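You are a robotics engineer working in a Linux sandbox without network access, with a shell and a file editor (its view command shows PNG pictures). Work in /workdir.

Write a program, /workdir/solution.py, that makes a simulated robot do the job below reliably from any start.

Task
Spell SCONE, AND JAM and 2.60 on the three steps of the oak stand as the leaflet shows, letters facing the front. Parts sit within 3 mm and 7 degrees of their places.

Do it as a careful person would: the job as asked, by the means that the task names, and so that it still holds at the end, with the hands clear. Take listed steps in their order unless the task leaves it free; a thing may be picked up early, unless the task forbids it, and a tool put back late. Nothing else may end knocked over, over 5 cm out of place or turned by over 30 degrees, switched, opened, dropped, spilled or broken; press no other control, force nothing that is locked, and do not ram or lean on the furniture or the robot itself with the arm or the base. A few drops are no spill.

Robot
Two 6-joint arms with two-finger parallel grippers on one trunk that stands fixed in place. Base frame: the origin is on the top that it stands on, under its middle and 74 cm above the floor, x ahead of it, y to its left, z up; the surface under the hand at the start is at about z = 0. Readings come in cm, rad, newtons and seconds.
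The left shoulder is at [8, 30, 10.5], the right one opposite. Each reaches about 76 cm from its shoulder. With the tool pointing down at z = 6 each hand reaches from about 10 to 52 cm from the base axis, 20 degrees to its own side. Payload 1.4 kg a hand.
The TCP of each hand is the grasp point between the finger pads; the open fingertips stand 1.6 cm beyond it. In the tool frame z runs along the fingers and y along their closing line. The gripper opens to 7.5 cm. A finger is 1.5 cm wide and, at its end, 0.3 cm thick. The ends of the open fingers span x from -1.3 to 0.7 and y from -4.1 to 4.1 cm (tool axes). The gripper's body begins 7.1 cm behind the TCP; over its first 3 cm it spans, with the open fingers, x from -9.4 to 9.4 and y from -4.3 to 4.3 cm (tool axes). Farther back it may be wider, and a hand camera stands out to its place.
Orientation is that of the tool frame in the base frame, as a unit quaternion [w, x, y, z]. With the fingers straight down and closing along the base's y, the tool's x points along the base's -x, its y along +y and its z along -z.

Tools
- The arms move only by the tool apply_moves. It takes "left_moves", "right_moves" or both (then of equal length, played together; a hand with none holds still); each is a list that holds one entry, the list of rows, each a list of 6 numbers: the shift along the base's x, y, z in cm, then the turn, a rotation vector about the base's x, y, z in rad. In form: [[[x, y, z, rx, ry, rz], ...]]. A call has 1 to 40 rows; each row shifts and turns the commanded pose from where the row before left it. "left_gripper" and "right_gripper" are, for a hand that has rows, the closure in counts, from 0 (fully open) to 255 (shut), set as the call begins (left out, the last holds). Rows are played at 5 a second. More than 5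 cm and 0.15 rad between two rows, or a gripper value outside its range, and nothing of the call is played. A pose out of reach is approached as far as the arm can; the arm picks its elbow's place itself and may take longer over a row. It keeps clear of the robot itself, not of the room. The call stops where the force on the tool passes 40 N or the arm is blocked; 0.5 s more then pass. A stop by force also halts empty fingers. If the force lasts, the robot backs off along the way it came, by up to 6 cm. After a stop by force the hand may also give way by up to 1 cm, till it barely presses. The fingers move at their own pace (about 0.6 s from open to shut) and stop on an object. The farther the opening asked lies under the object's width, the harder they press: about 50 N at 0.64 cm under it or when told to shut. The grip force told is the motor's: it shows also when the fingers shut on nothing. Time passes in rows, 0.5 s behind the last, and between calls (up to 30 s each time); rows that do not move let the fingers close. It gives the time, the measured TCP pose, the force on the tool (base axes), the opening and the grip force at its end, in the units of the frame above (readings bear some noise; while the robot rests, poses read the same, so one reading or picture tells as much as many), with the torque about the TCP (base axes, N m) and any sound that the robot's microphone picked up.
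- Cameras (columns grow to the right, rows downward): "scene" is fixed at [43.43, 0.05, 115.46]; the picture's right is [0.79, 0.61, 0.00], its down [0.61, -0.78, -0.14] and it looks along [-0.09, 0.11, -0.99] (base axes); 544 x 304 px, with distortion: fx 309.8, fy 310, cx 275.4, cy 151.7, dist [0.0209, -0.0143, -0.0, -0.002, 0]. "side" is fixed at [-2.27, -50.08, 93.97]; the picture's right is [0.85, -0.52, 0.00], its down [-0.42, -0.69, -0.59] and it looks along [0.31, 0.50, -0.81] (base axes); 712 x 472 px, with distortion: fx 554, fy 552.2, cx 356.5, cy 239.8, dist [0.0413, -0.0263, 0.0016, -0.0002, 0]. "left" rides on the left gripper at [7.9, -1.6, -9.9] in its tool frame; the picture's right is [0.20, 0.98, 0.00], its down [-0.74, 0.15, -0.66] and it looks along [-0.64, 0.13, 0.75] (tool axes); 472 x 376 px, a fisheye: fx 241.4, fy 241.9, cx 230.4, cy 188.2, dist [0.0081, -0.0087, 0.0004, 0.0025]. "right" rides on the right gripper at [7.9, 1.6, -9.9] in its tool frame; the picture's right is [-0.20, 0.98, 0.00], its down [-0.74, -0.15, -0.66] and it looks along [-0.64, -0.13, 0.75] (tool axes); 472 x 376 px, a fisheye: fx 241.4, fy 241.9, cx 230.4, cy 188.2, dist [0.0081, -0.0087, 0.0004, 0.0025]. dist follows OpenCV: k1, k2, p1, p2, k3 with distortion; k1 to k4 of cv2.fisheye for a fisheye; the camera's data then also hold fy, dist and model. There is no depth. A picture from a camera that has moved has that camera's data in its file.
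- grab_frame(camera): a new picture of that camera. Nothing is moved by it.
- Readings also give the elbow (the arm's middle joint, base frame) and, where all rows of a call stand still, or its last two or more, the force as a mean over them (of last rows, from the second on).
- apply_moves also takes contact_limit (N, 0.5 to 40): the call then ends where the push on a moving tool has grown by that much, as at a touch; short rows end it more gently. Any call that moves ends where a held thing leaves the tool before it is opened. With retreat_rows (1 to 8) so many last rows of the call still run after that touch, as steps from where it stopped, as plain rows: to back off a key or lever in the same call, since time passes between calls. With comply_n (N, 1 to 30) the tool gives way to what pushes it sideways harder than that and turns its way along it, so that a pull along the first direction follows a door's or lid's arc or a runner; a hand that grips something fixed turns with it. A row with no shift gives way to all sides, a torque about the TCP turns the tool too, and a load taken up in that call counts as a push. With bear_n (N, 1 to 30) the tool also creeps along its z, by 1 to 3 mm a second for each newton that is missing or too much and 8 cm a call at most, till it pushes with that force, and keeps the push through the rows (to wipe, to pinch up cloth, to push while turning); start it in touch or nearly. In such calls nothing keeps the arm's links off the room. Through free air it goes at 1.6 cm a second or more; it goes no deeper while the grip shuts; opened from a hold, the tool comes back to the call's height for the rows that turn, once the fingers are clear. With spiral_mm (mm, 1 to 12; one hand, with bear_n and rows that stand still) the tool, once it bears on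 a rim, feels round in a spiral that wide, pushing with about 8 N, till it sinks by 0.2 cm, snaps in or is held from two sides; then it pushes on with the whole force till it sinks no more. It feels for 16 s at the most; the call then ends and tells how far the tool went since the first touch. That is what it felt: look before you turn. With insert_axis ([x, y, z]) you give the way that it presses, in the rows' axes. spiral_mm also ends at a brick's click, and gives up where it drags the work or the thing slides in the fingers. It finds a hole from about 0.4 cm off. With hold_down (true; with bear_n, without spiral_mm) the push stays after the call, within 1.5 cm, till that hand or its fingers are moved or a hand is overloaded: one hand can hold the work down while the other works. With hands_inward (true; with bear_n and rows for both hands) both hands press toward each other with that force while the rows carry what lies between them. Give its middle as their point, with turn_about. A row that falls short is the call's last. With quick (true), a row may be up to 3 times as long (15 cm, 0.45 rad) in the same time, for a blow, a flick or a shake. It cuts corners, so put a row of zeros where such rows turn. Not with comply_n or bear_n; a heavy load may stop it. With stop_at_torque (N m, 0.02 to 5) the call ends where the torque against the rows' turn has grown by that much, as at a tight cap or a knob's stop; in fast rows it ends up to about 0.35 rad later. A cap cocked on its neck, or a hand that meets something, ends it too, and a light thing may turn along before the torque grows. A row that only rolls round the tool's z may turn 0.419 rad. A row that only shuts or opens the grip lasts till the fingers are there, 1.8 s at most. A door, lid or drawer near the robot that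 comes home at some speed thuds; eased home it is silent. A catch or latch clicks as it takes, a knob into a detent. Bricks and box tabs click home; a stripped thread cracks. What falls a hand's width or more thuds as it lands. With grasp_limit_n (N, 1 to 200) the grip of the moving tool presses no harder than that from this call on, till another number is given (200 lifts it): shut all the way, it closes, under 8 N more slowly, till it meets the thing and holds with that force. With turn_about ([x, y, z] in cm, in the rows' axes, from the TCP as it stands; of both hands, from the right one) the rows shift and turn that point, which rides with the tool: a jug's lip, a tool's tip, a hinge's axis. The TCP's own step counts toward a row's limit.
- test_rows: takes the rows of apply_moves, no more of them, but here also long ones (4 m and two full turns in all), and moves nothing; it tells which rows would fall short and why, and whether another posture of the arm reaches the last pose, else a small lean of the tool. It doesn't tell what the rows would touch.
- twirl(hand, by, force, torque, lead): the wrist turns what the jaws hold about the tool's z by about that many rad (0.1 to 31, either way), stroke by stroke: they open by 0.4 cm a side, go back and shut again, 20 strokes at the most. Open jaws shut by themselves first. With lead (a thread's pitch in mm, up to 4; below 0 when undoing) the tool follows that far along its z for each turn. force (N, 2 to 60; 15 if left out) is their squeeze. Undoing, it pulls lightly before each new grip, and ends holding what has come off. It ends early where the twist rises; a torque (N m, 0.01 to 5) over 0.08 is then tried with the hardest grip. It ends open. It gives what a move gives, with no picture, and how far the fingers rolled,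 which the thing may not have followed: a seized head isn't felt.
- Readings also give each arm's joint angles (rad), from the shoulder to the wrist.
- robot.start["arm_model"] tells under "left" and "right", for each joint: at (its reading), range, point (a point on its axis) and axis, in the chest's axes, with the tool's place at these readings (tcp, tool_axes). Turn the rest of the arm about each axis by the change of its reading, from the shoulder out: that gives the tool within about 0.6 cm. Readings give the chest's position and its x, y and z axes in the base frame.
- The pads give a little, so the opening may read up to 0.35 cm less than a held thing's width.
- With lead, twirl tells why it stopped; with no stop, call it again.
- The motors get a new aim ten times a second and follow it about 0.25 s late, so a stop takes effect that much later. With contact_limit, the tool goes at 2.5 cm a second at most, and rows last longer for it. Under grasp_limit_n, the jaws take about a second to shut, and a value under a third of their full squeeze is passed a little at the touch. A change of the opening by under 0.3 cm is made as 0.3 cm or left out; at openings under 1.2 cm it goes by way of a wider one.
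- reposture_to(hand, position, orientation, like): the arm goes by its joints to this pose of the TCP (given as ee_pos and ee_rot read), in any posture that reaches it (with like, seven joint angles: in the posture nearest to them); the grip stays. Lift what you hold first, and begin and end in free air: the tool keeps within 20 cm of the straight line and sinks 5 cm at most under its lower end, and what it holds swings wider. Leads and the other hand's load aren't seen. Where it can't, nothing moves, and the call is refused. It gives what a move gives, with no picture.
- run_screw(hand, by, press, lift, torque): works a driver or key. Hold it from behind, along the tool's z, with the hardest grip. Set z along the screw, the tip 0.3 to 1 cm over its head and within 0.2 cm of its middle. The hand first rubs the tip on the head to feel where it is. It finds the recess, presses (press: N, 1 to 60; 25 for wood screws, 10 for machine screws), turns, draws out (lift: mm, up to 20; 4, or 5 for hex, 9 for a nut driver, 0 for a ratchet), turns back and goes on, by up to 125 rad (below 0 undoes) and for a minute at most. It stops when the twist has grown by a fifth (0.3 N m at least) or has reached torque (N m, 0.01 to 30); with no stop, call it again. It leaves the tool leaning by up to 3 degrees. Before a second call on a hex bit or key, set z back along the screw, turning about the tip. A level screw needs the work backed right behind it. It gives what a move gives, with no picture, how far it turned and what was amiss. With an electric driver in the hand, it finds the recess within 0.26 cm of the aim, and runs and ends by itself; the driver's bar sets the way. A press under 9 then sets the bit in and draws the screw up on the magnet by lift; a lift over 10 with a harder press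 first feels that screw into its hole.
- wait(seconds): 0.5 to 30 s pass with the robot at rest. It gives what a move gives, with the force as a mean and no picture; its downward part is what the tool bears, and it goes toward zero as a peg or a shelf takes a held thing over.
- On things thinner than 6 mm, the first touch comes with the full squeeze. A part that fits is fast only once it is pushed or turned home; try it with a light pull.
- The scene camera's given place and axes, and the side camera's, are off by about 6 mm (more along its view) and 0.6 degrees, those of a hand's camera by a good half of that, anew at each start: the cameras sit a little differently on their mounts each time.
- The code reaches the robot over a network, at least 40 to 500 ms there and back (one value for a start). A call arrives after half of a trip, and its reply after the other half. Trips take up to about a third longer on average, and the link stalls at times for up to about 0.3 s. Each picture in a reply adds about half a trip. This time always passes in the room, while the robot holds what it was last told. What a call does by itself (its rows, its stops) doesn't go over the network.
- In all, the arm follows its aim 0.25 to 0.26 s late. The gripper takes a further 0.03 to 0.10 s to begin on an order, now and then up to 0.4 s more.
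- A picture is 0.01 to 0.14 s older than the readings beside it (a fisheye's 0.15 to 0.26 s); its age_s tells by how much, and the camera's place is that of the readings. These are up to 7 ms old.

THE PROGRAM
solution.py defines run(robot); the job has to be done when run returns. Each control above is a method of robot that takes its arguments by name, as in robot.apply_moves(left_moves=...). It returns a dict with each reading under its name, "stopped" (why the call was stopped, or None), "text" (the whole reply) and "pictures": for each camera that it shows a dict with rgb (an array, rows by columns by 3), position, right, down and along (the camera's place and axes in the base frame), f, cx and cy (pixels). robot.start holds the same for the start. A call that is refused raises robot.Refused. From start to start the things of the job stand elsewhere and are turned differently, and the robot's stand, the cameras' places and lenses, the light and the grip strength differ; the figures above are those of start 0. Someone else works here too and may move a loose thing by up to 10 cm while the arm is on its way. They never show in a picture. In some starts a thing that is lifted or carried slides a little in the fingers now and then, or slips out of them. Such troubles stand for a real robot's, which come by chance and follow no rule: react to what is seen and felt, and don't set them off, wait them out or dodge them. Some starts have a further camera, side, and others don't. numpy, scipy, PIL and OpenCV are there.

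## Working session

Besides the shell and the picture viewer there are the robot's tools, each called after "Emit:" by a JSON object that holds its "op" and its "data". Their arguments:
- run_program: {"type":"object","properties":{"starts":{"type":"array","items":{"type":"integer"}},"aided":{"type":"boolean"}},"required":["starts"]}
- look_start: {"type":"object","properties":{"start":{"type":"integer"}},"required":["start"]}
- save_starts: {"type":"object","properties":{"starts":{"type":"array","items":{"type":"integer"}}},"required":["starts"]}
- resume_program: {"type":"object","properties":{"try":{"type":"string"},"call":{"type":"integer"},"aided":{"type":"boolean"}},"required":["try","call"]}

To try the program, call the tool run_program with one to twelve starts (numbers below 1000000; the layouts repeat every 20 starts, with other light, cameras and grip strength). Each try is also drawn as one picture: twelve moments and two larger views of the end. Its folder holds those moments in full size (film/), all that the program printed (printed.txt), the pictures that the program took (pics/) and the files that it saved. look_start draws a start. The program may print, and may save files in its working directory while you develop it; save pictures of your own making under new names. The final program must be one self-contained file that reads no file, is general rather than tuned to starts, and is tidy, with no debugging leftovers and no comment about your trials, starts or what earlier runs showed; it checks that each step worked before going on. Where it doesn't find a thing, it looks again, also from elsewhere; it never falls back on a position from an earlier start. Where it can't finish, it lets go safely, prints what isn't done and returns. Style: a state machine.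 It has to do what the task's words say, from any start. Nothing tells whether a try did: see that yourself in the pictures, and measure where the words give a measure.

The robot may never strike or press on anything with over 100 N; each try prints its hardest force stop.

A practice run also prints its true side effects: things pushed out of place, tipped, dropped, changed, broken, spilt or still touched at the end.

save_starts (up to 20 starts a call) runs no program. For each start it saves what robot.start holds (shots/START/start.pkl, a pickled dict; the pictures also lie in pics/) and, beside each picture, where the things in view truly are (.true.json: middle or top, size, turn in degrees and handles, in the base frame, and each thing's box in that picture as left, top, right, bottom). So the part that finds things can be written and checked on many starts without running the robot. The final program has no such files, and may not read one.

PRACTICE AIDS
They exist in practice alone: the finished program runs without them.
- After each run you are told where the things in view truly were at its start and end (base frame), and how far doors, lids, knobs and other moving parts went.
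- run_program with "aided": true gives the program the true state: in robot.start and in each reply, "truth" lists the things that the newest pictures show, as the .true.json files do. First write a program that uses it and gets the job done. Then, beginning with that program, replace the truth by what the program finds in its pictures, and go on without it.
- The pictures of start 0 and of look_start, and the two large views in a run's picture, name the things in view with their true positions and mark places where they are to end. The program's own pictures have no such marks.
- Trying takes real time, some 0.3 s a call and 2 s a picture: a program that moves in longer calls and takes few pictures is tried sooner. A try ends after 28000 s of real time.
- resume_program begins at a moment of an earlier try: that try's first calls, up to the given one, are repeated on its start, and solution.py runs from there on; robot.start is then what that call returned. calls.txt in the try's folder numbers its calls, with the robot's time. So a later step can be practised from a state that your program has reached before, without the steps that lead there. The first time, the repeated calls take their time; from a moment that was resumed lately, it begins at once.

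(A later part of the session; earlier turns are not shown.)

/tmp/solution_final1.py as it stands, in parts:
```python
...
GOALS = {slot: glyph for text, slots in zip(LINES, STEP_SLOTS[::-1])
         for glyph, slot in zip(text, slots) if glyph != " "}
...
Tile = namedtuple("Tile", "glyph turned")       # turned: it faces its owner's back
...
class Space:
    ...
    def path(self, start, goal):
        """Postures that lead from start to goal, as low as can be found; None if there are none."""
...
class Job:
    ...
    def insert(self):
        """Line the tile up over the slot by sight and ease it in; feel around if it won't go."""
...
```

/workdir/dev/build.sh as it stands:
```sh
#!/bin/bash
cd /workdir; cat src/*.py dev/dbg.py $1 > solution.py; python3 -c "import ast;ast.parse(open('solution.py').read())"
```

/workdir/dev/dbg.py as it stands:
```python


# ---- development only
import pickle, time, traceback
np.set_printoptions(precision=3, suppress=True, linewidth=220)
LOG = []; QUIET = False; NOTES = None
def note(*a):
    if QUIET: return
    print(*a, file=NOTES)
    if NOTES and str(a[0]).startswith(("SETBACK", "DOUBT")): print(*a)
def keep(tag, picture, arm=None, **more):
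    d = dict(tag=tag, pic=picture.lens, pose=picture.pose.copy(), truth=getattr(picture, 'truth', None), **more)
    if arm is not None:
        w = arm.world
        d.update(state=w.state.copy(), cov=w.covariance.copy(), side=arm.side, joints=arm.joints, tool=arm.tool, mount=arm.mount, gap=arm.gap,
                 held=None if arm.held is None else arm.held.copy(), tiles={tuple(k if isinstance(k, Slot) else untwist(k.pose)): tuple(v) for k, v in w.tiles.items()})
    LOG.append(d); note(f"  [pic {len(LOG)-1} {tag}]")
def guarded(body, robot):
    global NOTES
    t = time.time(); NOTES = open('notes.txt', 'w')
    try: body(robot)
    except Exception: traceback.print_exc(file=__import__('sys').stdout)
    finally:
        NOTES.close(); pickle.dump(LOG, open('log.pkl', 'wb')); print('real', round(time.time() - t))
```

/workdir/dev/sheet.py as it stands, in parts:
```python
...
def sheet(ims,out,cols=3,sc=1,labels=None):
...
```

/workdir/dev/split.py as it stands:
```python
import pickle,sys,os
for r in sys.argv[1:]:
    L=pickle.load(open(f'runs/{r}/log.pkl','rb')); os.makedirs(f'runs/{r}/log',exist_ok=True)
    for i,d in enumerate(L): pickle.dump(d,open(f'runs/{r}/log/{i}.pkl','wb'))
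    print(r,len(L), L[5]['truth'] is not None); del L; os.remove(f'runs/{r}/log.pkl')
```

```bash
cd /workdir; cp /tmp/solution_final1.py solution.py; md5sum solution.py; ls runs/029_start1006/film; sed -n 20,140p runs/029_start1006/calls.txt | awk '{printf "%s:%s:%s  ", $1,$2,substr($4,1,5)}'; echo; ls runs/029_start1006/pics | grep png | tr '\n' ' '; cat runs/029_start1006/pics/006_left.json
```

```text
9bf9f71b5008bb676d648db444b87c8a  solution.py
00_0s.png
01_40s.png
02_79s.png
03_122s.png
04_187s.png
05_278s.png
06_401s.png
07_574s.png
08_805s.png
09_954s.png
10_1123s.png
11_1323s.png
20:60.9:apply  21:61.1:grab_  22:63.5:apply  23:63.7:grab_  24:66.5:apply  25:68.2:apply  26:69.7:apply  27:72.4:apply  28:72.6:grab_  29:79.5:apply  30:85.4:apply  31:85.6:grab_  32:88.7:apply  33:90.2:apply  34:90.4:grab_  35:93.3:apply  36:96.0:apply  37:96.2:grab_  38:99.1:apply  39:99.3:grab_  40:102.0:apply  41:103.5:apply  42:105.2:apply  43:108.1:apply  44:108.3:grab_  45:114.8:apply  46:115.0:grab_  47:118.0:apply  48:119.5:apply  49:119.8:grab_  50:122.4:apply  51:127.6:apply  52:129.9:apply  53:132.2:apply  54:132.4:grab_  55:135.8:apply  56:136.0:grab_  57:138.0:apply  58:138.2:grab_  59:140.4:apply  60:140.5:grab_  61:143.9:apply  62:144.2:grab_  63:147.1:apply  64:147.3:grab_  65:151.8:apply  66:152.0:grab_  67:156.6:apply  68:156.8:grab_  69:161.8:apply  70:162.0:grab_  71:169.2:apply  72:169.4:grab_  73:176.4:apply  74:176.6:grab_  75:187.2:apply  76:187.4:grab_  77:191.2:apply  78:191.4:grab_  79:202.5:apply  80:202.7:grab_  81:210.3:apply  82:210.5:grab_  83:214.5:apply  84:217.4:apply  85:217.6:grab_  86:221.1:apply  87:225.2:apply  88:225.5:grab_  89:230.2:apply  90:233.4:apply  91:233.6:grab_  92:236.8:apply  93:237.0:grab_  94:241.6:apply  95:246.1:apply  96:246.3:grab_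  97:252.9:apply  98:253.1:grab_  99:263.1:apply  100:263.3:grab_  101:270.6:apply  102:270.8:grab_  103:278.3:apply  104:278.5:grab_  105:285.4:apply  106:285.5:grab_  107:291.1:apply  108:291.2:grab_  109:299.2:apply  110:304.8:apply  111:305.0:grab_  112:308.1:apply  113:309.5:apply  114:309.8:grab_  115:312.5:apply  116:320.1:apply  117:320.3:grab_  118:322.6:apply  119:322.9:grab_  120:325.7:apply  121:327.4:apply  122:329.1:apply  123:331.8:apply  124:332.0:grab_  125:338.9:apply  126:346.0:apply  127:346.2:grab_  128:349.0:apply  129:350.5:apply  130:350.7:grab_  131:353.6:apply  132:356.5:apply  133:356.7:grab_  134:359.4:apply  135:359.6:grab_  136:362.5:apply  137:363.8:apply  138:365.3:apply  139:368.0:apply  140:368.2:grab_  
000_left.png 000_right.png 000_scene.png 000_side.png 001_scene.png 006_left.png 009_left.png 011_left.png 015_right.png 018_right.png 021_right.png 024_right.png 029_right.png 031_right.png 038_right.png 043_left.png 046_left.png 050_left.png 053_left.png 059_left.png 062_left.png 065_left.png 072_left.png 074_left.png 077_left.png 079_left.png 081_left.png 084_left.png 086_left.png 089_left.png 091_left.png 094_left.png 096_left.png 099_left.png 101_left.png 104_left.png 106_left.png 110_right.png 113_left.png 117_right.png 119_right.png 123_left.png 125_left.png 128_left.png 130_left.png 133_left.png 135_left.png 137_left.png 141_right.png 144_right.png 148_right.png 150_right.png 155_right.png 159_left.png 162_left.png 165_left.png 168_left.png 173_left.png 175_left.png 178_left.png 182_left.png 184_left.png 187_left.png 191_left.png 194_left.png 196_left.png 201_left.png 204_left.png 207_left.png 210_left.png 212_left.png 218_left.png 220_left.png 223_left.png 227_left.png 229_left.png 234_left.png 236_left.png 239_left.png 243_left.png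 245_left.png 250_left.png 252_left.png 255_left.png 259_left.png 261_left.png 264_left.png 269_left.png 271_left.png 275_left.png 278_left.png 280_left.png 285_left.png 288_left.png 291_left.png 294_left.png 296_left.png 301_left.png 304_left.png 307_left.png 310_left.png 312_left.png 315_left.png 318_left.png 322_left.png 324_left.png 327_left.png 329_left.png 334_left.png 337_right.png 340_right.png 344_right.png 346_right.png 351_right.png 353_right.png 356_right.png 359_right.png 362_right.png 364_right.png 369_right.png 371_right.png 374_right.png 377_right.png 379_right.png 385_right.png 387_right.png 389_right.png 392_left.png 394_left.png 396_left.png 399_left.png 401_left.png 403_left.png 406_right.png 408_right.png 410_right.png 412_right.png 414_right.png 416_right.png 419_right.png 422_left.png 425_right.png 428_left.png 430_left.png 432_left.png 434_left.png 436_left.png 440_right.png 442_right.png 445_left.png 447_left.png 449_left.png 451_left.png 453_left.png 455_left.png 457_left.png 459_left.png 461_left.png 464_left.png 466_left.png 468_left.png 471_right.png 473_right.png 476_left.png 478_left.png 480_left.png 482_left.png 486_right.png 489_left.png 491_left.png 494_right.png 496_right.png 499_left.png 502_right.png 504_right.png 507_left.png 510_left.png 513_right.png 515_right.png 518_left.png 520_left.png 523_left.png 525_left.png 527_left.png 529_left.png 531_left.png 534_left.png 536_left.png 542_left.png 544_left.png 548_left.png 550_left.png 552_left.png 558_left.png 560_left.png 566_left.png 568_left.png 571_left.png 574_left.png 576_left.png 581_left.png 583_left.png 585_left.png {"position": [44.51, 18.63, 30.74], "right": [0.7417, -0.4685, 0.48], "down": [-0.5734, -0.0715, 0.8162], "along": [-0.348, -0.8806, -0.3216], "f": 241.4, "cx": 230.4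, "cy": 188.2, "fy": 241.9, "dist": [0.0081, -0.0087, 0.0004, 0.0025], "model": "fisheye", "age_s": 0.197}
```

```bash
cd /workdir; cat dev/sheet.py; python3 - <<'E'
import sys; sys.path.insert(0,'dev')
from sheet import sheet
from PIL import Image; import numpy as np
n='072_left 074_left 077_left 079_left 081_left 084_left 086_left 089_left 091_left 094_left 096_left 099_left 101_left 104_left 106_left 110_right 113_left 117_right 119_right 123_left'.split()
ims=[np.array(Image.open(f'runs/029_start1006/pics/{k}.png').convert('RGB')) for k in n]
sheet(ims,'v/a.png',4,1,n)
E
```

```text
import sys,pickle,cv2,numpy as np
def sheet(ims,out,cols=3,sc=1,labels=None):
    ims=[cv2.resize(i,None,fx=sc,fy=sc,interpolation=cv2.INTER_CUBIC) if sc!=1 else i.copy() for i in ims]
    h=max(i.shape[0] for i in ims); w=max(i.shape[1] for i in ims)
    S=np.zeros((h*((len(ims)+cols-1)//cols),w*cols,3),np.uint8)
    for k,i in enumerate(ims):
        i=np.ascontiguousarray(i)
        if labels: cv2.putText(i,str(labels[k]),(4,16),0,.55,(255,255,0),1 if len(str(labels[k]))>6 else 2)
        S[k//cols*h:k//cols*h+i.shape[0],k%cols*w:k%cols*w+i.shape[1]]=i
    cv2.imwrite(out,S[...,::-1])
if __name__=='__main__':
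    L=pickle.load(open(sys.argv[1]+'/log.pkl','rb')); idx=eval(sys.argv[2])
    sheet([L[i]['pic']['rgb'] for i in idx],'v/a.png',int(sys.argv[3]),float(sys.argv[4]),[f"{i} {L[i]['tag']}" for i in idx])
```

View /workdir/v/a.png

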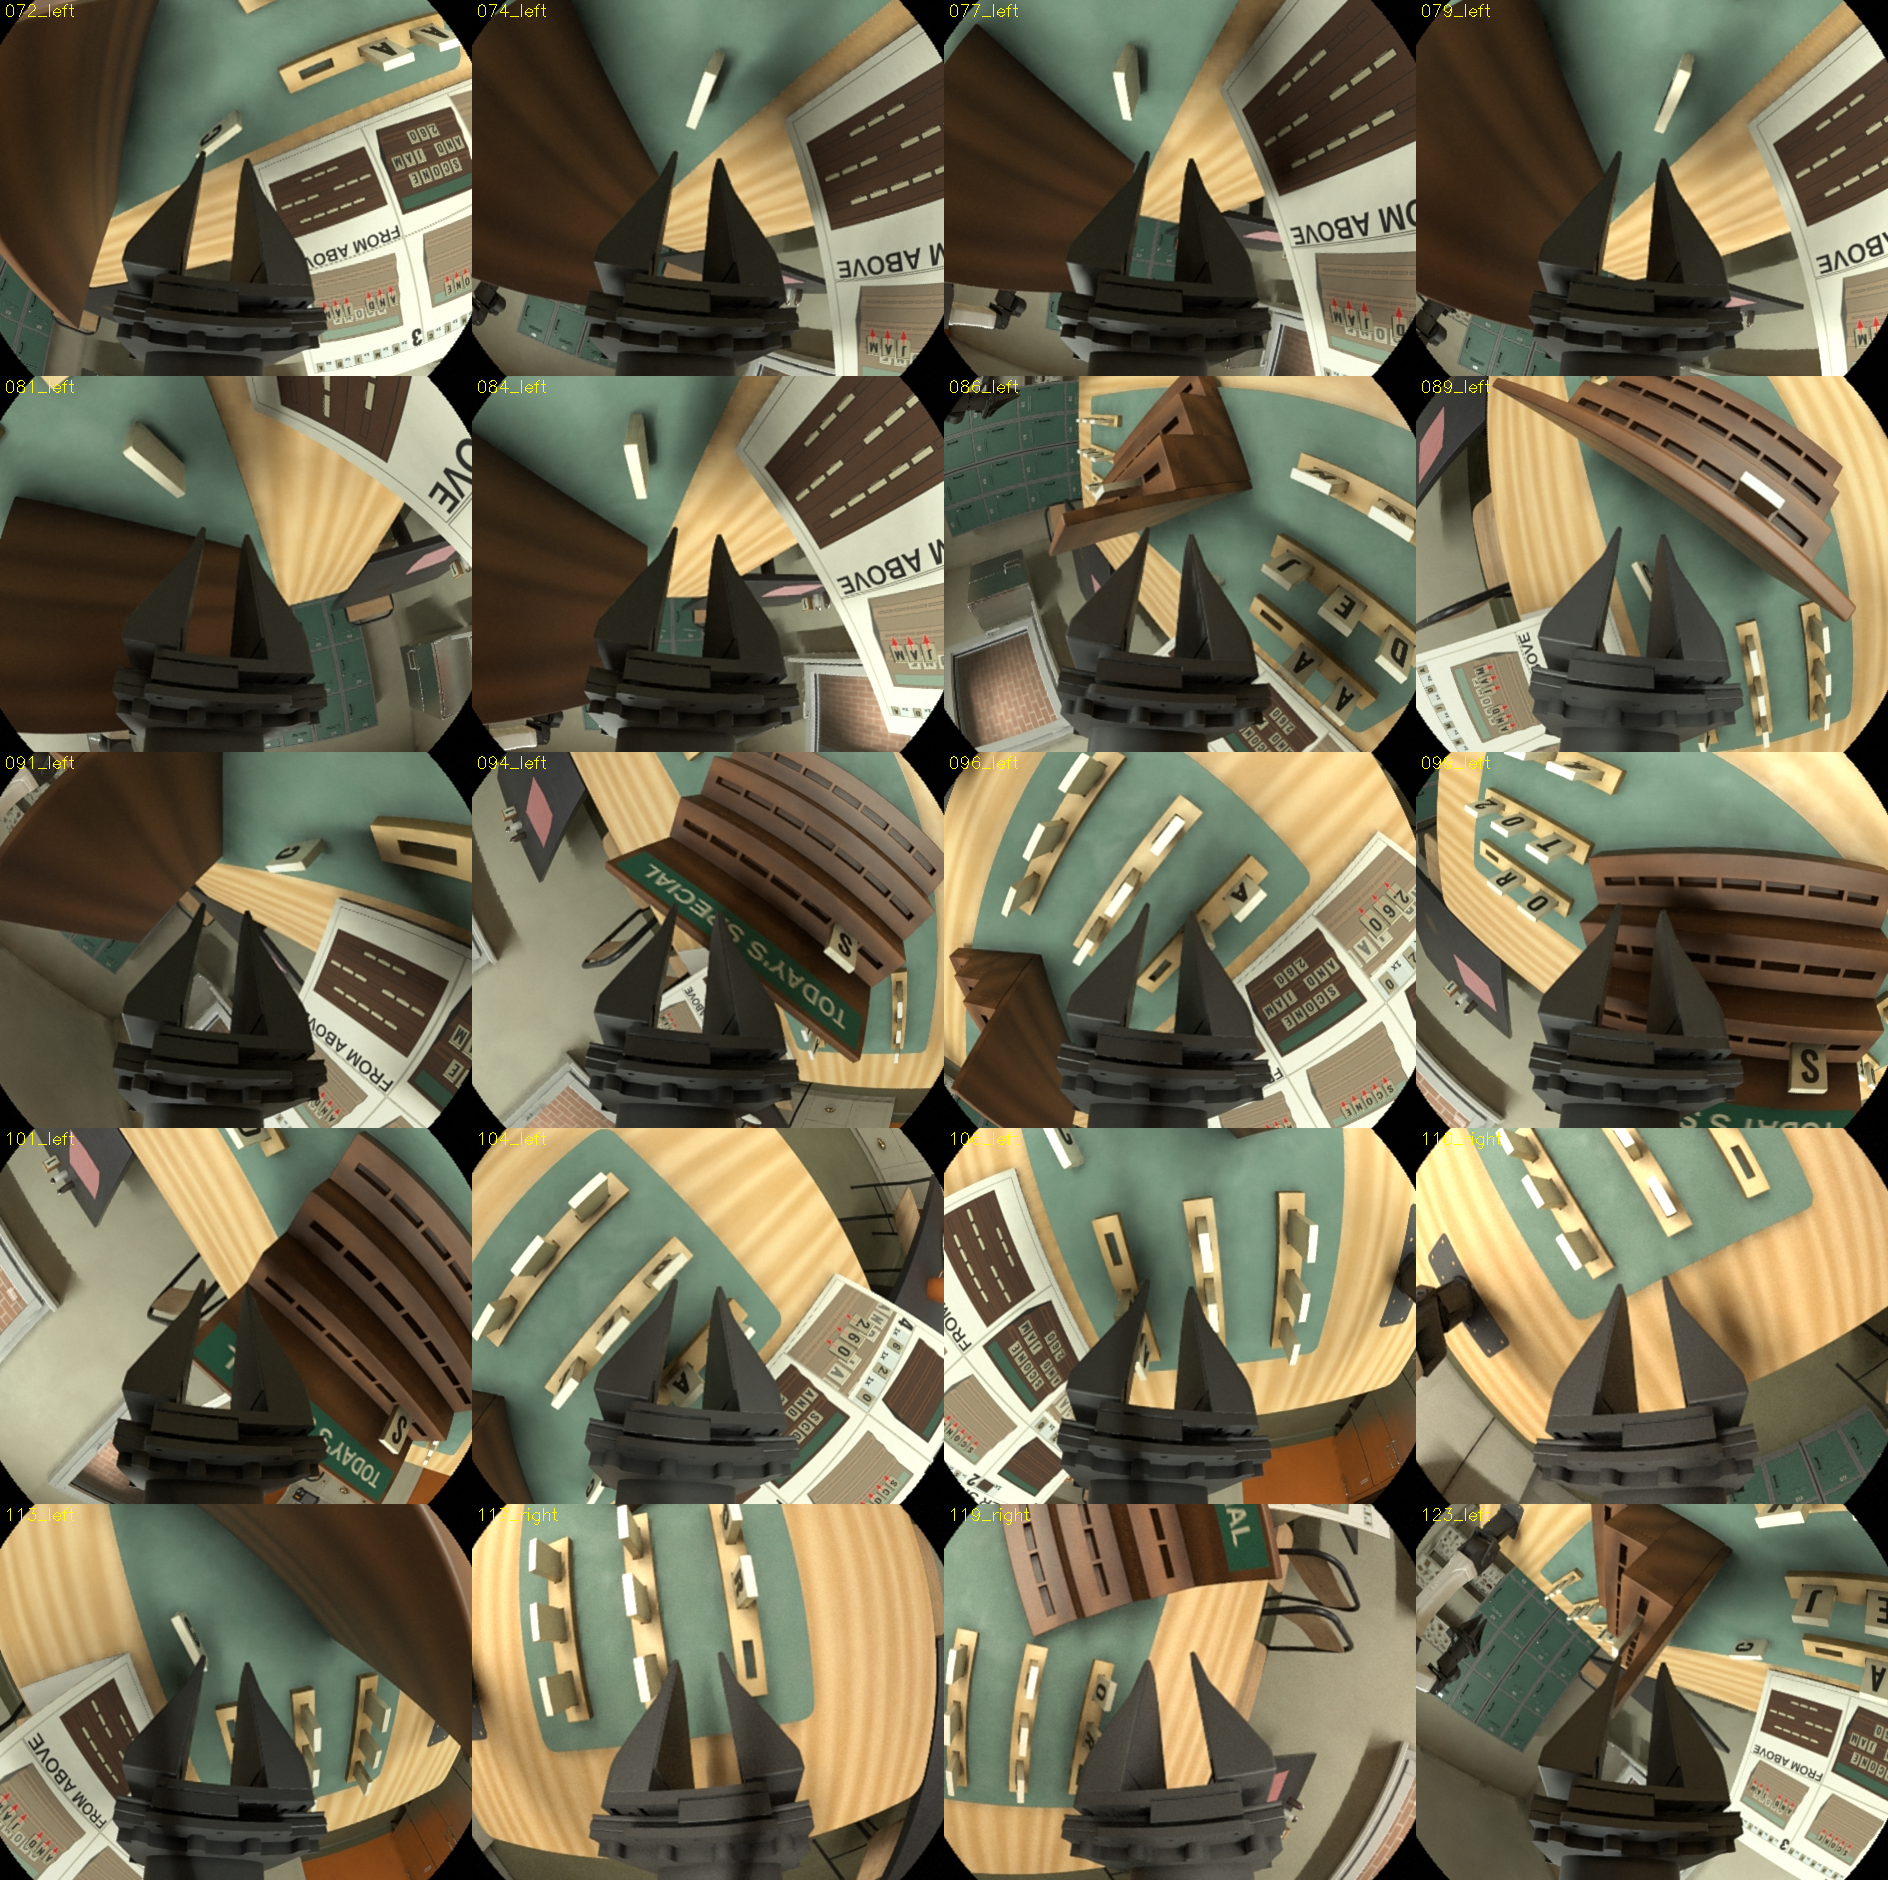

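```bash
cd /workdir; cat dev/x_pocket.py | head -60; sed -n 1,140p src/b_shapes.py
```

```text
class PocketJob(Job):
    dropped = ()

    def carry(self):
        arm, world = self.arm, self.world
        if self.goal in self.dropped: return super().carry()
        self.dropped += (self.goal,)
        space, count = arm.space(), 6000
        spots = apply(world.frame("stand"), RNG.uniform((-15, 10, 2), (15, 14, 9), (count, 3)))
        tools = space.attitudes(spots.mean(0), count)
        tools[:, :3, 3] = spots - (tools @ arm.held @ TILE_MIDDLE)[:, :3, 3]
        room, clearance = space.judge(tools)
        ok = (room > 0.08) & (clearance > 1.0) & (np.abs(apply(inverse(world.frame("board")), spots)[:, 1]) < 13)
        if not ok.any(): return super().carry()
        arm.travel(tools[ok][(spots[ok, 2] + 0.4 * np.abs(apply(inverse(world.frame("stand")), spots[ok])[:, 0] - RNG.uniform(-10, 10))).argmin()])
        arm.play(REST, gap=2.0)
        raise Setback("dropped on purpose")


def run(robot):
    global RNG
    RNG = np.random.default_rng(int(abs(robot.start["left_ee_pos"][0]) * 1000 + robot.start["pictures"]["left"]["f"] * 100))
    items = [(s, g) for s, g in GOALS.items()]
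    GOALS.clear(); GOALS.update(items[k] for k in RNG.permutation(len(items))[:2])
    globals().update(MOST_ROUNDS=2, MOST_SETBACKS=14)
    print(list(GOALS.values()))
    guarded(lambda r: PocketJob(r).run(), robot)
# --------------------------------------------------------------------------------------- shapes

FAR_AWAY = 200.0


class Boxes:
    """Solid boxes, each given by two corners, that lie square in one frame."""

    def __init__(self, corners, frame=np.eye(4), grow=0.0):
        corners = np.array(corners, float).reshape(-1, 2, 3)
        self.low, self.high = corners.min(1) - grow, corners.max(1) + grow
        self.into_frame = inverse(frame)

    def distance(self, points, horizon):
        """How far a table of points is from the boxes (below zero inside), up to a horizon."""
        points = np.float32(np.tensordot(self.into_frame[:3, :3], points, (1, 2)))
        result, least, most = np.full(points.shape[1:], horizon), points.min(2), points.max(2)
        for low, high in np.float32([self.low, self.high] - self.into_frame[:3, 3]).swapaxes(0, 1):
            near = ((most.T > low - horizon) & (least.T < high + horizon)).all(1)
            gaps = np.abs(points[:, near].T - (low + high) / 2) - (high - low) / 2
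            outside = np.sqrt(np.square(np.maximum(gaps.T, 0)).sum(0))
            result[near] = np.minimum(result[near], outside + np.minimum(gaps.T.max(0), 0))
        return result

    def depth(self, eye, rays, skin=0.03):
        """After how many of its lengths each ray from the eye meets a box."""
        eye, rays = apply(self.into_frame, eye), self.into_frame[:3, :3] @ rays.T + 1e-9
        depth = np.full(rays.shape[1], FAR_AWAY)
        for low, high in zip(self.low + skin - eye, self.high - skin - eye):
            first, second = low[:, None] / rays, high[:, None] / rays
            enter, leave = np.minimum(first, second).max(0), np.maximum(first, second).min(0)
            np.minimum(depth, enter, out=depth, where=(0 < enter) & (enter < leave))
        return depth


def distance_to(solids, points, horizon=8.0):
    """The distances of a table of points from the nearest solid or the table top."""
    return np.min([points[..., 2], *(solid.distance(points, horizon) for solid in solids)], 0)


def distance_to_rod(points, start, end):
    """The distances of each row of points from a line between two ends of its own."""
    way, points = (end - start)[..., None, :], points - start[..., None, :]
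    along = (points * way).sum(-1, keepdims=True) / (way * way).sum(-1, keepdims=True)
    return np.linalg.norm(points - along.clip(0, 1) * way, axis=-1)


def in_sight(points, eye, solids):
    return np.all([solid.depth(eye, points - eye) > 1 for solid in solids], 0)


# A wire model is an array of edge samples; each holds a point, the edge's direction and, where
# it is known, the direction of the edge's darker side.

def line(start, end, spacing=0.8, dark=(0, 0, 0), trim=0.15):
    start, way = np.array(start, float), np.subtract(end, start).astype(float)
    length = np.linalg.norm(way) - 2 * trim
    count = max(1, round(length / spacing))
    along = trim + length * (np.arange(count) + 0.5) / count
    return np.array([[start + a * unit(way), unit(way), dark] for a in along])


def box_wire(low, high, spacing=(0.8, 0.8, 0.8)):
    pairs = itertools.combinations(itertools.product(*zip(low, high)), 2)
    return np.vstack([line(a, b, np.dot(spacing, np.not_equal(a, b)))
                      for a, b in pairs if np.not_equal(a, b).sum() == 1])


def moved(wire, pose):
    wire = wire @ pose[:3, :3].T
    wire[:, 0] += pose[:3, 3]
    return wire


# A tile's frame lies in the middle of its foot: x along the line of text, y to its back, z up.
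TILE_WIDTH, TILE_THICKNESS, TILE_HEIGHT = 3.2, 0.8, 5.6
TILE_BOX = np.array([[-TILE_WIDTH / 2, -TILE_THICKNESS / 2, 0],
                     [TILE_WIDTH / 2, TILE_THICKNESS / 2, TILE_HEIGHT]])
TILE_SIZE, TILE_MIDDLE = TILE_BOX[1] - TILE_BOX[0], shift(z=TILE_HEIGHT / 2)
TILE_WIRE = box_wire(*TILE_BOX, (0.5, 0.3, 0.5))
FINE_TILE_WIRE = box_wire(*TILE_BOX, (0.3, 0.05, 0.25))
FINE_TILE_WIRE[FINE_TILE_WIRE[:, 0, 2] == 0, 0] *= (0.92, 0.92, 1)      # its foot tapers
TILE_POINTS = np.array(list(itertools.product(*TILE_BOX.T[:2], np.linspace(0, TILE_HEIGHT, 5))))

# The frames of stand and board lie in the middle of their feet, with the same axes as a tile's.
SLOT_LENGTH, SLOT_WIDTH, SLOT_PITCH = 3.35, 0.92, 3.8
SLOT_DEPTH = {"stand": 1.4, "board": 1.17}
STAND_HALF, STAND_BACK = 14.5, 8.3
STEPS = [(-8.3, 2.6), (-3.1, 6.4), (2.1, 10.2), (7.3, 19.6)]    # front and top; last: back board
STAND_BOXES = [[(-STAND_HALF, y, 0), (STAND_HALF, STAND_BACK, z)] for y, z in STEPS]
SIGN_BOX = [(-13.5, STEPS[3][0] - 0.1, 15.12), (13.5, STEPS[3][0], 19.15)]
STAND_ROOM = [(-19.5, -21, 0), (19.5, 21, 21)]  # where on the board the stand may be
TABLE_BOX = [(-55, -42, -1), (55, 36, 0)]       # about so, from the board
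MAT = np.array([42.0, 15.0, 1.0])
RACKS = [(x, y) for x in (-29.0, 29.0) for y in (8.5, 0.0, -8.5)]
RACK_TOP = MAT[2] + SLOT_DEPTH["board"]
RACK_BOXES = [[(x - 9.5, y - 1.3, MAT[2]), (x + 9.5, y + 1.3, RACK_TOP)] for x, y in RACKS]
# The shifts by which a thing looks much the same.
REPEATS = {name: np.array([(x, 0, 0), (-x, 0, 0), (0, y, 0), (0, -y, 0)])
           for name, x, y in (("board", 6.2, 8.5), ("stand", SLOT_PITCH, 5.2))}
FOOT_HEIGHT = {"board": 0.0, "stand": MAT[2]}


class Slot(namedtuple("Slot", "owner x y z")):
    """The middle of a slot's floor, in its owner's frame."""

    sure = True

    @property
    def pose(self):
        return shift(self.x, self.y, self.z)


class Spot:
    """The pose of a tile that lies loose; `sure` tells that its head and face are known."""

    owner = "board"

    def __init__(self, pose, sure=True):
        self.pose, self.sure = pose, sure


STEP_SLOTS = [[Slot("stand", k * SLOT_PITCH, y + 2.6, z - SLOT_DEPTH["stand"])
               for k in range(-3, 4)] for y, z in STEPS[:3]]
RACK_SLOTS = [Slot("board", x + k * 6.2, y, MAT[2]) for x, y in RACKS for k in (-1, 0, 1)]

# The leaflet's lines in its order, from the top step down; the tile "2" bears the point as well.
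LINES = [" SCONE ", "AND JAM", "  260  "]
GOALS = {slot: glyph for text, slots in zip(LINES, STEP_SLOTS[::-1])
         for glyph, slot in zip(text, slots) if glyph != " "}


def mouth_wire(slot):
    x, y, z = slot.x, slot.y, slot.z + SLOT_DEPTH[slot.owner]
    a, b = SLOT_LENGTH / 2, SLOT_WIDTH / 2
    sides = [line((x - a, y + s * b, z), (x + a, y + s * b, z), 0.8, (0, -s, 0)) for s in (-1, 1)]
    ends = [line((x + s * a, y - b, z), (x + s * a, y + b, z), 0.25, (-s, 0, 0), 0.2)
            for s in (-1, 1)]
    return np.vstack(sides + ends)
```

```bash
cd /workdir; cat src/f_arm.py; grep -n "def viewpoint" -A62 src/e_plan.py
```

```text
# ------------------------------------------------------------------------------------------ arm

class Setback(Exception):
    """A step that didn't work out."""


class Unreachable(Setback):
    """A pose that the hand can't get to; it hasn't moved."""


class Astray(Setback):
    """The stand or the board isn't where it was."""


class Misfit(Setback):
    """A tile that won't go into its slot."""


TILE_HEAD = shift(z=TILE_HEIGHT - 1.0)
# How far a tile may be from where it is expected: as a rule, and if something has happened to it.
IN_HAND = (spread(0.004, 0.008, 0.005, 0.05, 0.03, 0.05),
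           spread(0.004, 0.01, 0.005, 0.2, 0.03, 0.5),
           spread(0.005, 0.1, 0.005, 0.2, 0.03, 0.5))
IN_PLACE = spread(0.01, 0.005, 0.01, 0.07, 0.07, 0.04), spread(0.05, 0.06, 0.02, 0.25, 0.25, 0.8)
REST = np.zeros((2, 6))


def on_level(pose):
    """The like for a loose tile at this pose, which may have slid along what it lies on."""
    up, none = np.outer(pose[2, :3], pose[2, :3]), np.zeros((3, 3))
    sliding = np.block([[0.08 ** 2 * up, none], [none, 0.3 ** 2 * (np.eye(3) - up)]])
    return IN_PLACE[0], IN_PLACE[0] + sliding


def nudged(pose, fit):
    return pose @ TILE_HEAD @ twist(fit.twist) @ inverse(TILE_HEAD)


def between_pads(pose):
    """A tile's pose in tool axes once the closing fingers have squared it up and centred it."""
    middle = pose @ TILE_MIDDLE
    across = middle[:3, np.abs(middle[1, :3]).argmax()]
    squared = twist([*np.cross(across * np.sign(across[1]), (0, 1, 0)), 0, 0, 0]) @ middle
    squared[:3, 3] = middle[:3, 3] * (1, 0, 1)
    return squared @ inverse(TILE_MIDDLE)


class Arm:
    def __init__(self, robot, world, name):
        self.robot, self.world, self.name = robot, world, name
        self.side = 1 if name == "left" else -1
        self.other, self.parked = None, False
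        self.held = None        # the pose of the tile in the hand, in tool axes
        self.read(robot.start)
        picture = Picture(robot.start["pictures"][name])
        self.given_mount = inverse(self.read_tool) @ picture.pose
        self.mount = self.given_mount
        self.calibrate_mount(picture)

    def read(self, reply):
        w, x, y, z = reply[f"{self.name}_ee_rot"]
        self.read_tool = shift(*reply[f"{self.name}_ee_pos"])
        self.read_tool[:3, :3] = Rotation.from_quat((x, y, z, w)).as_matrix()
        self.gap = reply[f"{self.name}_finger_gap"]
        self.force = np.array(reply[f"{self.name}_force"], float)  # dbg

    def calibrate_mount(self, picture):
        """Find how the camera sits on the hand from the fingers' outline."""
        picture.pose = self.given_mount
        fit = picture.match(finger_wire(self.gap), np.eye(4),
                            spread(0.004, 0.004, 0.004, 0.3, 0.25, 0.3), tries=20)
        note(f"{self.name} mount {fit.share:.2f}", fit.twist)  # dbg
        if fit.share > GOOD_SHARE:
            self.mount = inverse(twist(fit.twist)) @ self.given_mount

    @property
    def joints(self):
        return backward(self.side, self.read_tool)

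    @property
    def tool(self):
        """Where the tool truly is."""
        return forward(self.side, self.joints + self.world.joint_error(self.side))[0]

    def space(self, gap=None, loaded=True, without=None):
        return Space(self.world, self.side, self.gap if gap is None else gap,
                     self.held if loaded else None, without, self.other.joints)

    def play(self, rows, gap=None):
        """Play rows and come to rest; the reason why they were cut short, if any."""
        options = {}
        if gap is not None:
            options[f"{self.name}_gripper"] = int(np.interp(gap, (0, 0.83, 1.6, 3.7, FULL_GAP),
                                                            (255, 224, 200, 128, 0)))
        self.parked = False
        rows = np.vstack([np.reshape(rows, (-1, 6)), REST])
        for part in np.array_split(rows, -(-len(rows) // 40)):
            reply = self.robot.apply_moves(**{f"{self.name}_moves": [part.tolist()]}, **options)
            self.read(reply)
            note(f"  > {len(part)} rows t={reply['clock']} gap={self.gap} F={self.force} {options or ''} {reply['stopped'] or ''}", self.tool[:3, 3])  # dbg
            if reply["stopped"]:
                return reply["stopped"]
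        return None

    def rows_through(self, postures):
        tools = [self.read_tool, *forward(self.side, postures)[0]]
        return np.array([step_between(a, b) for a, b in itertools.pairwise(tools)])

    def eased(self, tool):
        """The posture for a pose; at the end of its reach the hand tips a little about its load."""
        pivot = apply(tool, PAD) if self.held is None else (tool @ self.held)[:3, 3]
        tilts = np.arange(0, 0.13, 0.005)
        tools = np.array([tipped(self.side, tool, pivot, tilt) for tilt in tilts])
        postures = backward(self.side, tools) - self.world.joint_error(self.side)
        fine = joint_room(postures) > 0.012
        if not fine.any():
            raise Unreachable("a pose is out of reach")
        if fine.argmax(): note("   eased", fine.argmax() * 0.005)  # dbg
        return postures[fine.argmax()]

    def follow(self, postures, gap=None):
        """Move through the postures and see that the hand gets to the last; give the rows."""
        rows = self.rows_through(postures)
        stopped = self.play(rows, gap)
        if stopped:
            raise Setback(f"the hand was stopped: {stopped}")
        note("   arrival", round(row_size(step_between(self.read_tool, forward(self.side, postures[-1])[0])), 2))  # dbg
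        if row_size(step_between(self.read_tool, forward(self.side, postures[-1])[0])) > 3.0:
            raise Setback("the hand has fallen short")
        return rows

    def glide(self, *tools, pace=0.7):
        """Go straight from one pose to the next."""
        nodes = [self.joints, *map(self.eased, tools)]
        steps = []
        for a, b in itertools.pairwise(nodes):
            size = row_size(step_between(*forward(self.side, [a, b])[0]))
            steps += list(np.linspace(a, b, 2 + int(size / pace))[1:])
        return self.follow(steps)

    def travel(self, tool, gap=None):
        """Go to a pose by a path that keeps clear of everything; look before it gets narrow."""
        space = self.space(max(self.gap, gap or 0))
        steps = space.path(self.joints, self.eased(tool))
        if steps is None:
            raise Unreachable("there is no free path")
        roomy = len(steps) - np.argmax(space.clearance(steps)[::-1] > NARROW)
        last_stretch = inverse(self.world.frame("board")) @ space.tool(steps)[max(roomy, 2):]
        self.follow(space.paced(steps[:max(roomy, 2)]), gap)
        if len(last_stretch):
            note("   NARROW", len(last_stretch))  # dbg
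            self.glance()
            self.glide(*self.world.frame("board") @ last_stretch, pace=0.5)

    def go_looking(self, tool):
        """Travel to a viewpoint; empty fingers close in, out of the camera's way."""
        self.travel(tool, TAKING_GAP if self.held is None else None)

    def in_the_way(self):
        """What rides along and hides things from the hand's camera."""
        solids = [Boxes(hand_boxes(self.gap), self.tool, 0.12)]
        if self.held is not None:
            solids.append(Boxes(TILE_BOX, self.tool @ self.held, 0.15))
        return solids

    def camera(self, state):
        error = self.world.joint_error(self.side, state)
        return forward(self.side, self.joints + error)[0] @ self.mount

    def snap(self):
        reply = self.robot.grab_frame(camera=self.name)
        picture = Picture(reply["pictures"][self.name])
        picture.truth = reply.get("truth")  # dbg
        self.read_tool = picture.pose @ inverse(self.given_mount)
        self.world.note_motion(self.side, self.joints)
        picture.pose = self.camera(self.world.state)
        return picture

    def register(self, picture, name):
        return self.world.register(picture, self.camera, name, self.in_the_way()) >= GOOD_SHARE

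    def look(self, name):
        """Take a picture and learn from it how the hand lies to the stand or the board."""
        for _ in range(2):
            picture = self.snap()
            found = self.register(picture, name)
            keep(name, picture, self)  # dbg
            if found:
                return picture
            self.play([])
        raise Astray(f"the {name} isn't where it was")

    def glance(self, names=tuple(SOLIDS)):
        """Take a picture and learn from whatever it shows of the stand and the board."""
        picture = self.snap()
        picture.placed = any([self.register(picture, name) for name in names])
        keep("glance", picture, self, other=self.other.joints)  # dbg
        return picture

    def view(self):
        """Look for loose tiles from here; None if neither the board nor the stand is made out."""
        picture = self.glance()
        own_upper_arm = arm_boxes(self.side, self.joints)[:10]
        arms = Boxes(arm_boxes(-self.side, self.other.joints) + own_upper_arm)
        return View(picture, self.world, [*self.in_the_way(), arms]) if picture.placed else None

    def match_tile(self, picture, pose, doubts, place=None):
        """Fits of a tile that is expected at a pose, with ever wider doubts."""
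        solids = [Boxes(TILE_BOX, pose, -0.14), *self.world.solids(place), self.in_the_way()[0]]
        wire = picture.visible(moved(FINE_TILE_WIRE, pose), solids)
        head = pose @ TILE_HEAD
        fits = [picture.match(wire, head, doubts[0], 2, reach=3),
                *(picture.match(wire, head, doubt, 20, reach=5) for doubt in doubts[1:])]
        note(f"   tile n={len(wire)}", *[f"{f.support:.0f}" for f in fits], *[f.twist for f in fits[1:]])  # dbg
        return fits

    def notice_slide(self, picture):
        """Tell whether the tile has slid between the fingers, and note how it sits now."""
        still, shifted, turned = self.match_tile(picture, self.tool @ self.held, IN_HAND)
        best = shifted if shifted.beats(still) else still
        best = turned if turned.beats(still, 4) and turned.beats(shifted, 3) else best
        if best is not still:
            note("   SLID", best is turned)  # dbg
            self.held = between_pads(nudged(self.held, best))
        return best is not still

    @property
    def gripping(self):
        return self.held is not None and abs(self.gap - width_in(inverse(self.held))) < 0.35

    def grip(self, grip):
        """Shut the fingers on a tile; tell whether they have it."""
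        self.play(REST[:1], gap=0)
        self.held = inverse(grip)
        if not self.gripping:
            self.play(REST[:1], gap=max(width_in(grip), self.gap) + LOOSE_PLAY)
            self.held = None
        return self.gripping

    def let_go(self, play):
        """Open the fingers by so much and draw them off the tile."""
        tile, grip, self.held = self.tool @ self.held, inverse(self.held), None
        self.play(REST, gap=width_in(grip) + play)
        return off_tile(tile, grip)

    def rise(self, height):
        """Go straight up, as far as the arm's reach lets it."""
        for share in (1, 0.6, 0.3):
            with contextlib.suppress(Setback):
                return self.glide(lifted(self.tool, share * height))

    def park(self):
        if self.parked:
            return
        swing = self.side * 60 * DEGREE
        self.travel(planar(*arm_foot(self.side)[:2], swing, 22.0) @ shift(x=26.0)
                    @ turn("y", -20 * DEGREE) @ DOWN)
        self.parked = True
205:    def viewpoint(self, arm, targets, distance, earlier, facing):
206-        """The merit and the pose of the tool that best shows its camera the targets.
207-
208-        It looks against the direction `facing`, from another side than the earlier eyes, and with
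209-        enough of the board or the stand in the picture to tell where it is.
210-        """
211-        middle, count = targets.mean(0), 1200
212-        tools, stretch = self.attitudes(middle, count), 0.9 + 0.8 * RANDOM.random(count) ** 2
213-        ahead = unit(tools[:, :3, :3] @ CLEAR_VIEW)
214-        rays = unit(ahead + tools[:, :3, 1] * RANDOM.uniform(-0.35, 0.35, (count, 1)))
215-        eyes = middle - rays * distance * stretch[:, None]
216-        tools[:, :3, 3] = eyes - (tools @ arm.mount)[:, :3, 3]
217-        room, clearance = self.judge(tools)
218-        free = (room > 0.08) & (clearance > 2.5) & (tools[:, 2, 3] > middle[2] + 6.5)
219-        if not free.any():
220-            return -np.inf, None
221-        tools, rays, solids = tools[free], rays[free], self.world.solids()
222-        seen = [(in_sight(targets, eye, solids) & (unit(targets - eye) @ way > 0.8)).mean()
223-                for eye, way in zip(eyes[free], ahead[free])]
224-        novelty = np.min([np.full(len(rays), 0.7), *(
225-            np.linalg.norm(rays - unit(middle - eye), axis=1) for eye in earlier)], 0)
226-        landmarks = np.vstack([self.world.wire(name)[::10, 0] for name in SOLIDS])
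227-        _, down, along = unit(apply(inverse(tools @ arm.mount), landmarks)).T
228-        bearings = ((along > 0.72) & (np.abs(down) < 0.55)).sum(0).clip(max=20) / 20
229-        merit = (seen * (1.5 + novelty) + 1.5 * bearings - rays @ facing - 0.6 * stretch[free]
230-                 - span(self.posture(tools), arm.joints) / 200)
231-        return merit.max(), tools[merit.argmax()]
232-
233-    def path(self, start, goal):
234-        """Postures that lead from start to goal, as low as can be found; None if there are none."""
235-        ends = np.array([start, goal])
236-        at_ends, ceiling = self.clearance(ends) - 0.25, self.tool(ends)[:, 2, 3].max() + 2.5
237-        widening = 0.2      # how fast the room has to grow on leaving a tight end
238-
239-        def blocked(steps):
240-            needed = (at_ends + widening * span(steps[:, None], ends)).min(1).clip(max=PATH_MARGIN)
241-            return (self.clearance(steps) < needed) | (self.tool(steps)[:, 2, 3] > ceiling)
242-
243-        def grow(tree, target):
244-            branch = min(tree, key=lambda nodes: span(nodes[-1], target))
245-            steps = filled([branch[-1], target])
246-            bad = blocked(steps)
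247-            tree.append(branch + [steps[max(bad.argmax() - 2, 0)] if bad.any() else target])
248-            return tree[-1]
249-
250-        trees, target = ([[start]], [[goal]]), start
251-        for attempt in range(900):
252-            one, other = trees[::-1] if attempt % 2 else trees
253-            first = grow(one, target)
254-            second = grow(other, first[-1])
255-            if second[-1] is first[-1]:
256-                nodes = first + second[-2::-1]
257-                steps = filled(nodes[::-1] if attempt % 2 else nodes)
258-                note("   path", attempt)  # dbg
259-                return straightened(steps, blocked) if attempt else steps
260-            if attempt > 150:
261-                ceiling, widening = min(ceiling + 0.1, 40.0), widening * 0.996
262-            target = self.stray(start, goal, ceiling)
263-        return None
264-
265-    def stray(self, start, goal, ceiling):
266-        """A random posture near the way between two others."""
267-        share, reach = RANDOM.uniform(-0.2, 1.2, 2).clip(0, 1), RANDOM.uniform(0.2, 1)
```

```bash
cd /workdir; cat > dev/x_edge.py <<'E'


class EdgeJob(Job):
    """Picks up after the S is placed and the C has dropped; only searches."""

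    def survey(self):
        super().survey()
        world = self.world
        for slot, tile in list(world.tiles.items()):
            if slot.x < -22 and slot.y > 8 and slot.x > -24 or slot.x > 35 and slot.y > 8 or tile.glyph is None:
                del world.tiles[slot]
        note([(tuple(s)[1:3], t.glyph) for s, t in world.tiles.items()])
        slots = list(GOALS)
        world.tiles[slots[0]] = Tile("S", False)
        self.goal = slots[1]
        self.clue = np.array([45.0, 14.0, 16.0])
        return self.search

    def choose(self):
        return self.finish

    def regroup(self):
        return self.finish


def run(robot):
    start = dict(robot.start)
    start["pictures"] = {c: robot.grab_frame(camera=c)["pictures"][c] for c in ("left", "right", "scene", "side")}
    robot.start = start
    guarded(lambda r: EdgeJob(r).run(), robot)
E
sed -n 50,54p runs/029_start1006/calls.txt; dev/build.sh dev/x_edge.py
```

```text
50 122.4 s apply_moves
51 127.6 s apply_moves
52 129.9 s apply_moves
53 132.2 s apply_moves
54 132.4 s grab_frame
```

Emit:
{"op": "resume_program", "data": {"try": "029_start1006", "call": 109, "aided": true}}

```text
start 1006: the program ran to its end; ended at 401 s after 49 calls; force stops 0; side effects: none; picture: runs/031_start1006/film.png
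truly, at the start (base frame, cm): oak letter stand middle [34.0, -2.0, 10.8], turned -54.0 degrees; letter a tile middle [45.0, 35.2, 3.8], turned -90.0 degrees; letter a tile middle [45.0, 29.0, 3.8], turned -90.0 degrees; letter c tile middle [45.0, 22.8, 3.8], turned -90.0 degrees; letter d tile middle [36.5, 35.2, 3.8], turned -90.0 degrees; letter e tile middle [36.5, 29.0, 3.8], turned -90.0 degrees; letter j tile middle [36.5, 22.8, 3.8], turned -90.0 degrees; letter m tile middle [28.0, 35.2, 3.8], turned -90.0 degrees; letter n tile middle [28.0, 29.0, 3.8], turned -90.0 degrees; letter n tile middle [28.0, 22.8, 3.8], turned -90.0 degrees; letter o tile middle [45.0, -22.8, 3.8], turned -90.0 degrees; letter s tile middle [45.0, -35.2, 3.8], turned -90.0 degrees; figure nought tile middle [36.5, -29.0, 3.8], turned -90.0 degrees; figure two tile middle [36.5, -35.2, 3.8], turned -90.0 degrees; figure six tile middle [28.0, -35.2, 3.8], turned -90.0 degrees; letter r tile middle [45.0, -29.0, 3.8], turned -90.0 degrees
truly, at the end (base frame, cm): oak letter stand middle [34.0, -2.0, 10.8], turned -54.0 degrees; letter a tile middle [45.0, 35.2, 3.8], turned -90.0 degrees; letter a tile middle [45.0, 29.0, 3.8], turned -90.0 degrees; letter c tile middle [46.6, 11.3, 2.6], turned 9.0 degrees; letter d tile middle [36.5, 35.2, 3.8], turned -90.0 degrees; letter e tile middle [36.5, 29.0, 3.8], turned -90.0 degrees; letter j tile middle [36.5, 22.8, 3.8], turned -90.0 degrees; letter m tile middle [28.0, 35.2, 3.8], turned -90.0 degrees; letter n tile middle [28.0, 29.0, 3.8], turned -90.0 degrees; letter n tile middle [28.0, 22.8, 3.8], turned -90.0 degrees; letter o tile middle [45.0, -22.8, 3.8], turned -90.0 degrees; letter s tile middle [33.4, 6.9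, 12.6], turned -54.0 degrees; figure nought tile middle [36.5, -29.0, 3.8], turned -90.0 degrees; figure two tile middle [36.5, -35.2, 3.8], turned -90.0 degrees; figure six tile middle [28.0, -35.2, 3.8], turned -90.0 degrees; figure five tile middle [28.0, -29.0, 3.8], turned -90.0 degrees
Not done: the C of the top step isn't in its place.
Not done: the O of the top step isn't in its place.
Not done: the N of the top step isn't in its place.
Not done: the E of the top step isn't in its place.
Not done: the A of the middle step isn't in its place.
Not done: the N of the middle step isn't in its place.
Not done: the D of the middle step isn't in its place.
Not done: the J of the middle step isn't in its place.
Not done: the A of the middle step isn't in its place.
Not done: the M of the middle step isn't in its place.
Not done: the 2 of the bottom step isn't in its place.
Not done: the 6 of the bottom step isn't in its place.
Not done: the 0 of the bottom step isn't in its place.
real 117
```

```bash
cd /workdir; cp /tmp/solution_final1.py solution.py; grep -n "STATE\|examine\|options\|find\|FOUND\|readings\|pic \|setback" runs/031_start1006/notes.txt | cut -c1-200 | tail -40; python3 dev/split.py 031_start1006
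```

```text
3:STATE locate
11:  [pic 0 over]
14:STATE survey
19:  [pic 1 board]
25:  [pic 2 board]
31:  [pic 3 board]
37:  [pic 4 board]
42:  [pic 5 board]
48:  [pic 6 board]
57:  [pic 7 board]
63:  [pic 8 board]
69:  [pic 9 board]
75:  [pic 10 board]
81:  [pic 11 board]
87:  [pic 12 board]
91:STATE search
99:  [pic 13 glance]
100:   examine [46.368 12.61   2.118]
105:  [pic 14 glance]
109:  [pic 15 glance]
113:  [pic 16 glance]
117:  [pic 17 glance]
123:  [pic 18 glance]
124:   options [25.196 24.143]
125:   find [13.804 41.689] None [45.764 12.854  2.6  ] [-1.  0.  0.]
126:   readings [(0.1, 'C'), (0.25, 'C')]
132:  [pic 19 glance]
133:   readings [(0.1, 'C'), (0.25, 'C'), (0.99, 'C'), (0.51, 'A')]
134:FOUND C None [-11.406  10.138   2.6  ] [-1.  0. -0.]
135:STATE choose
136:STATE finish
031_start1006 20 True
```

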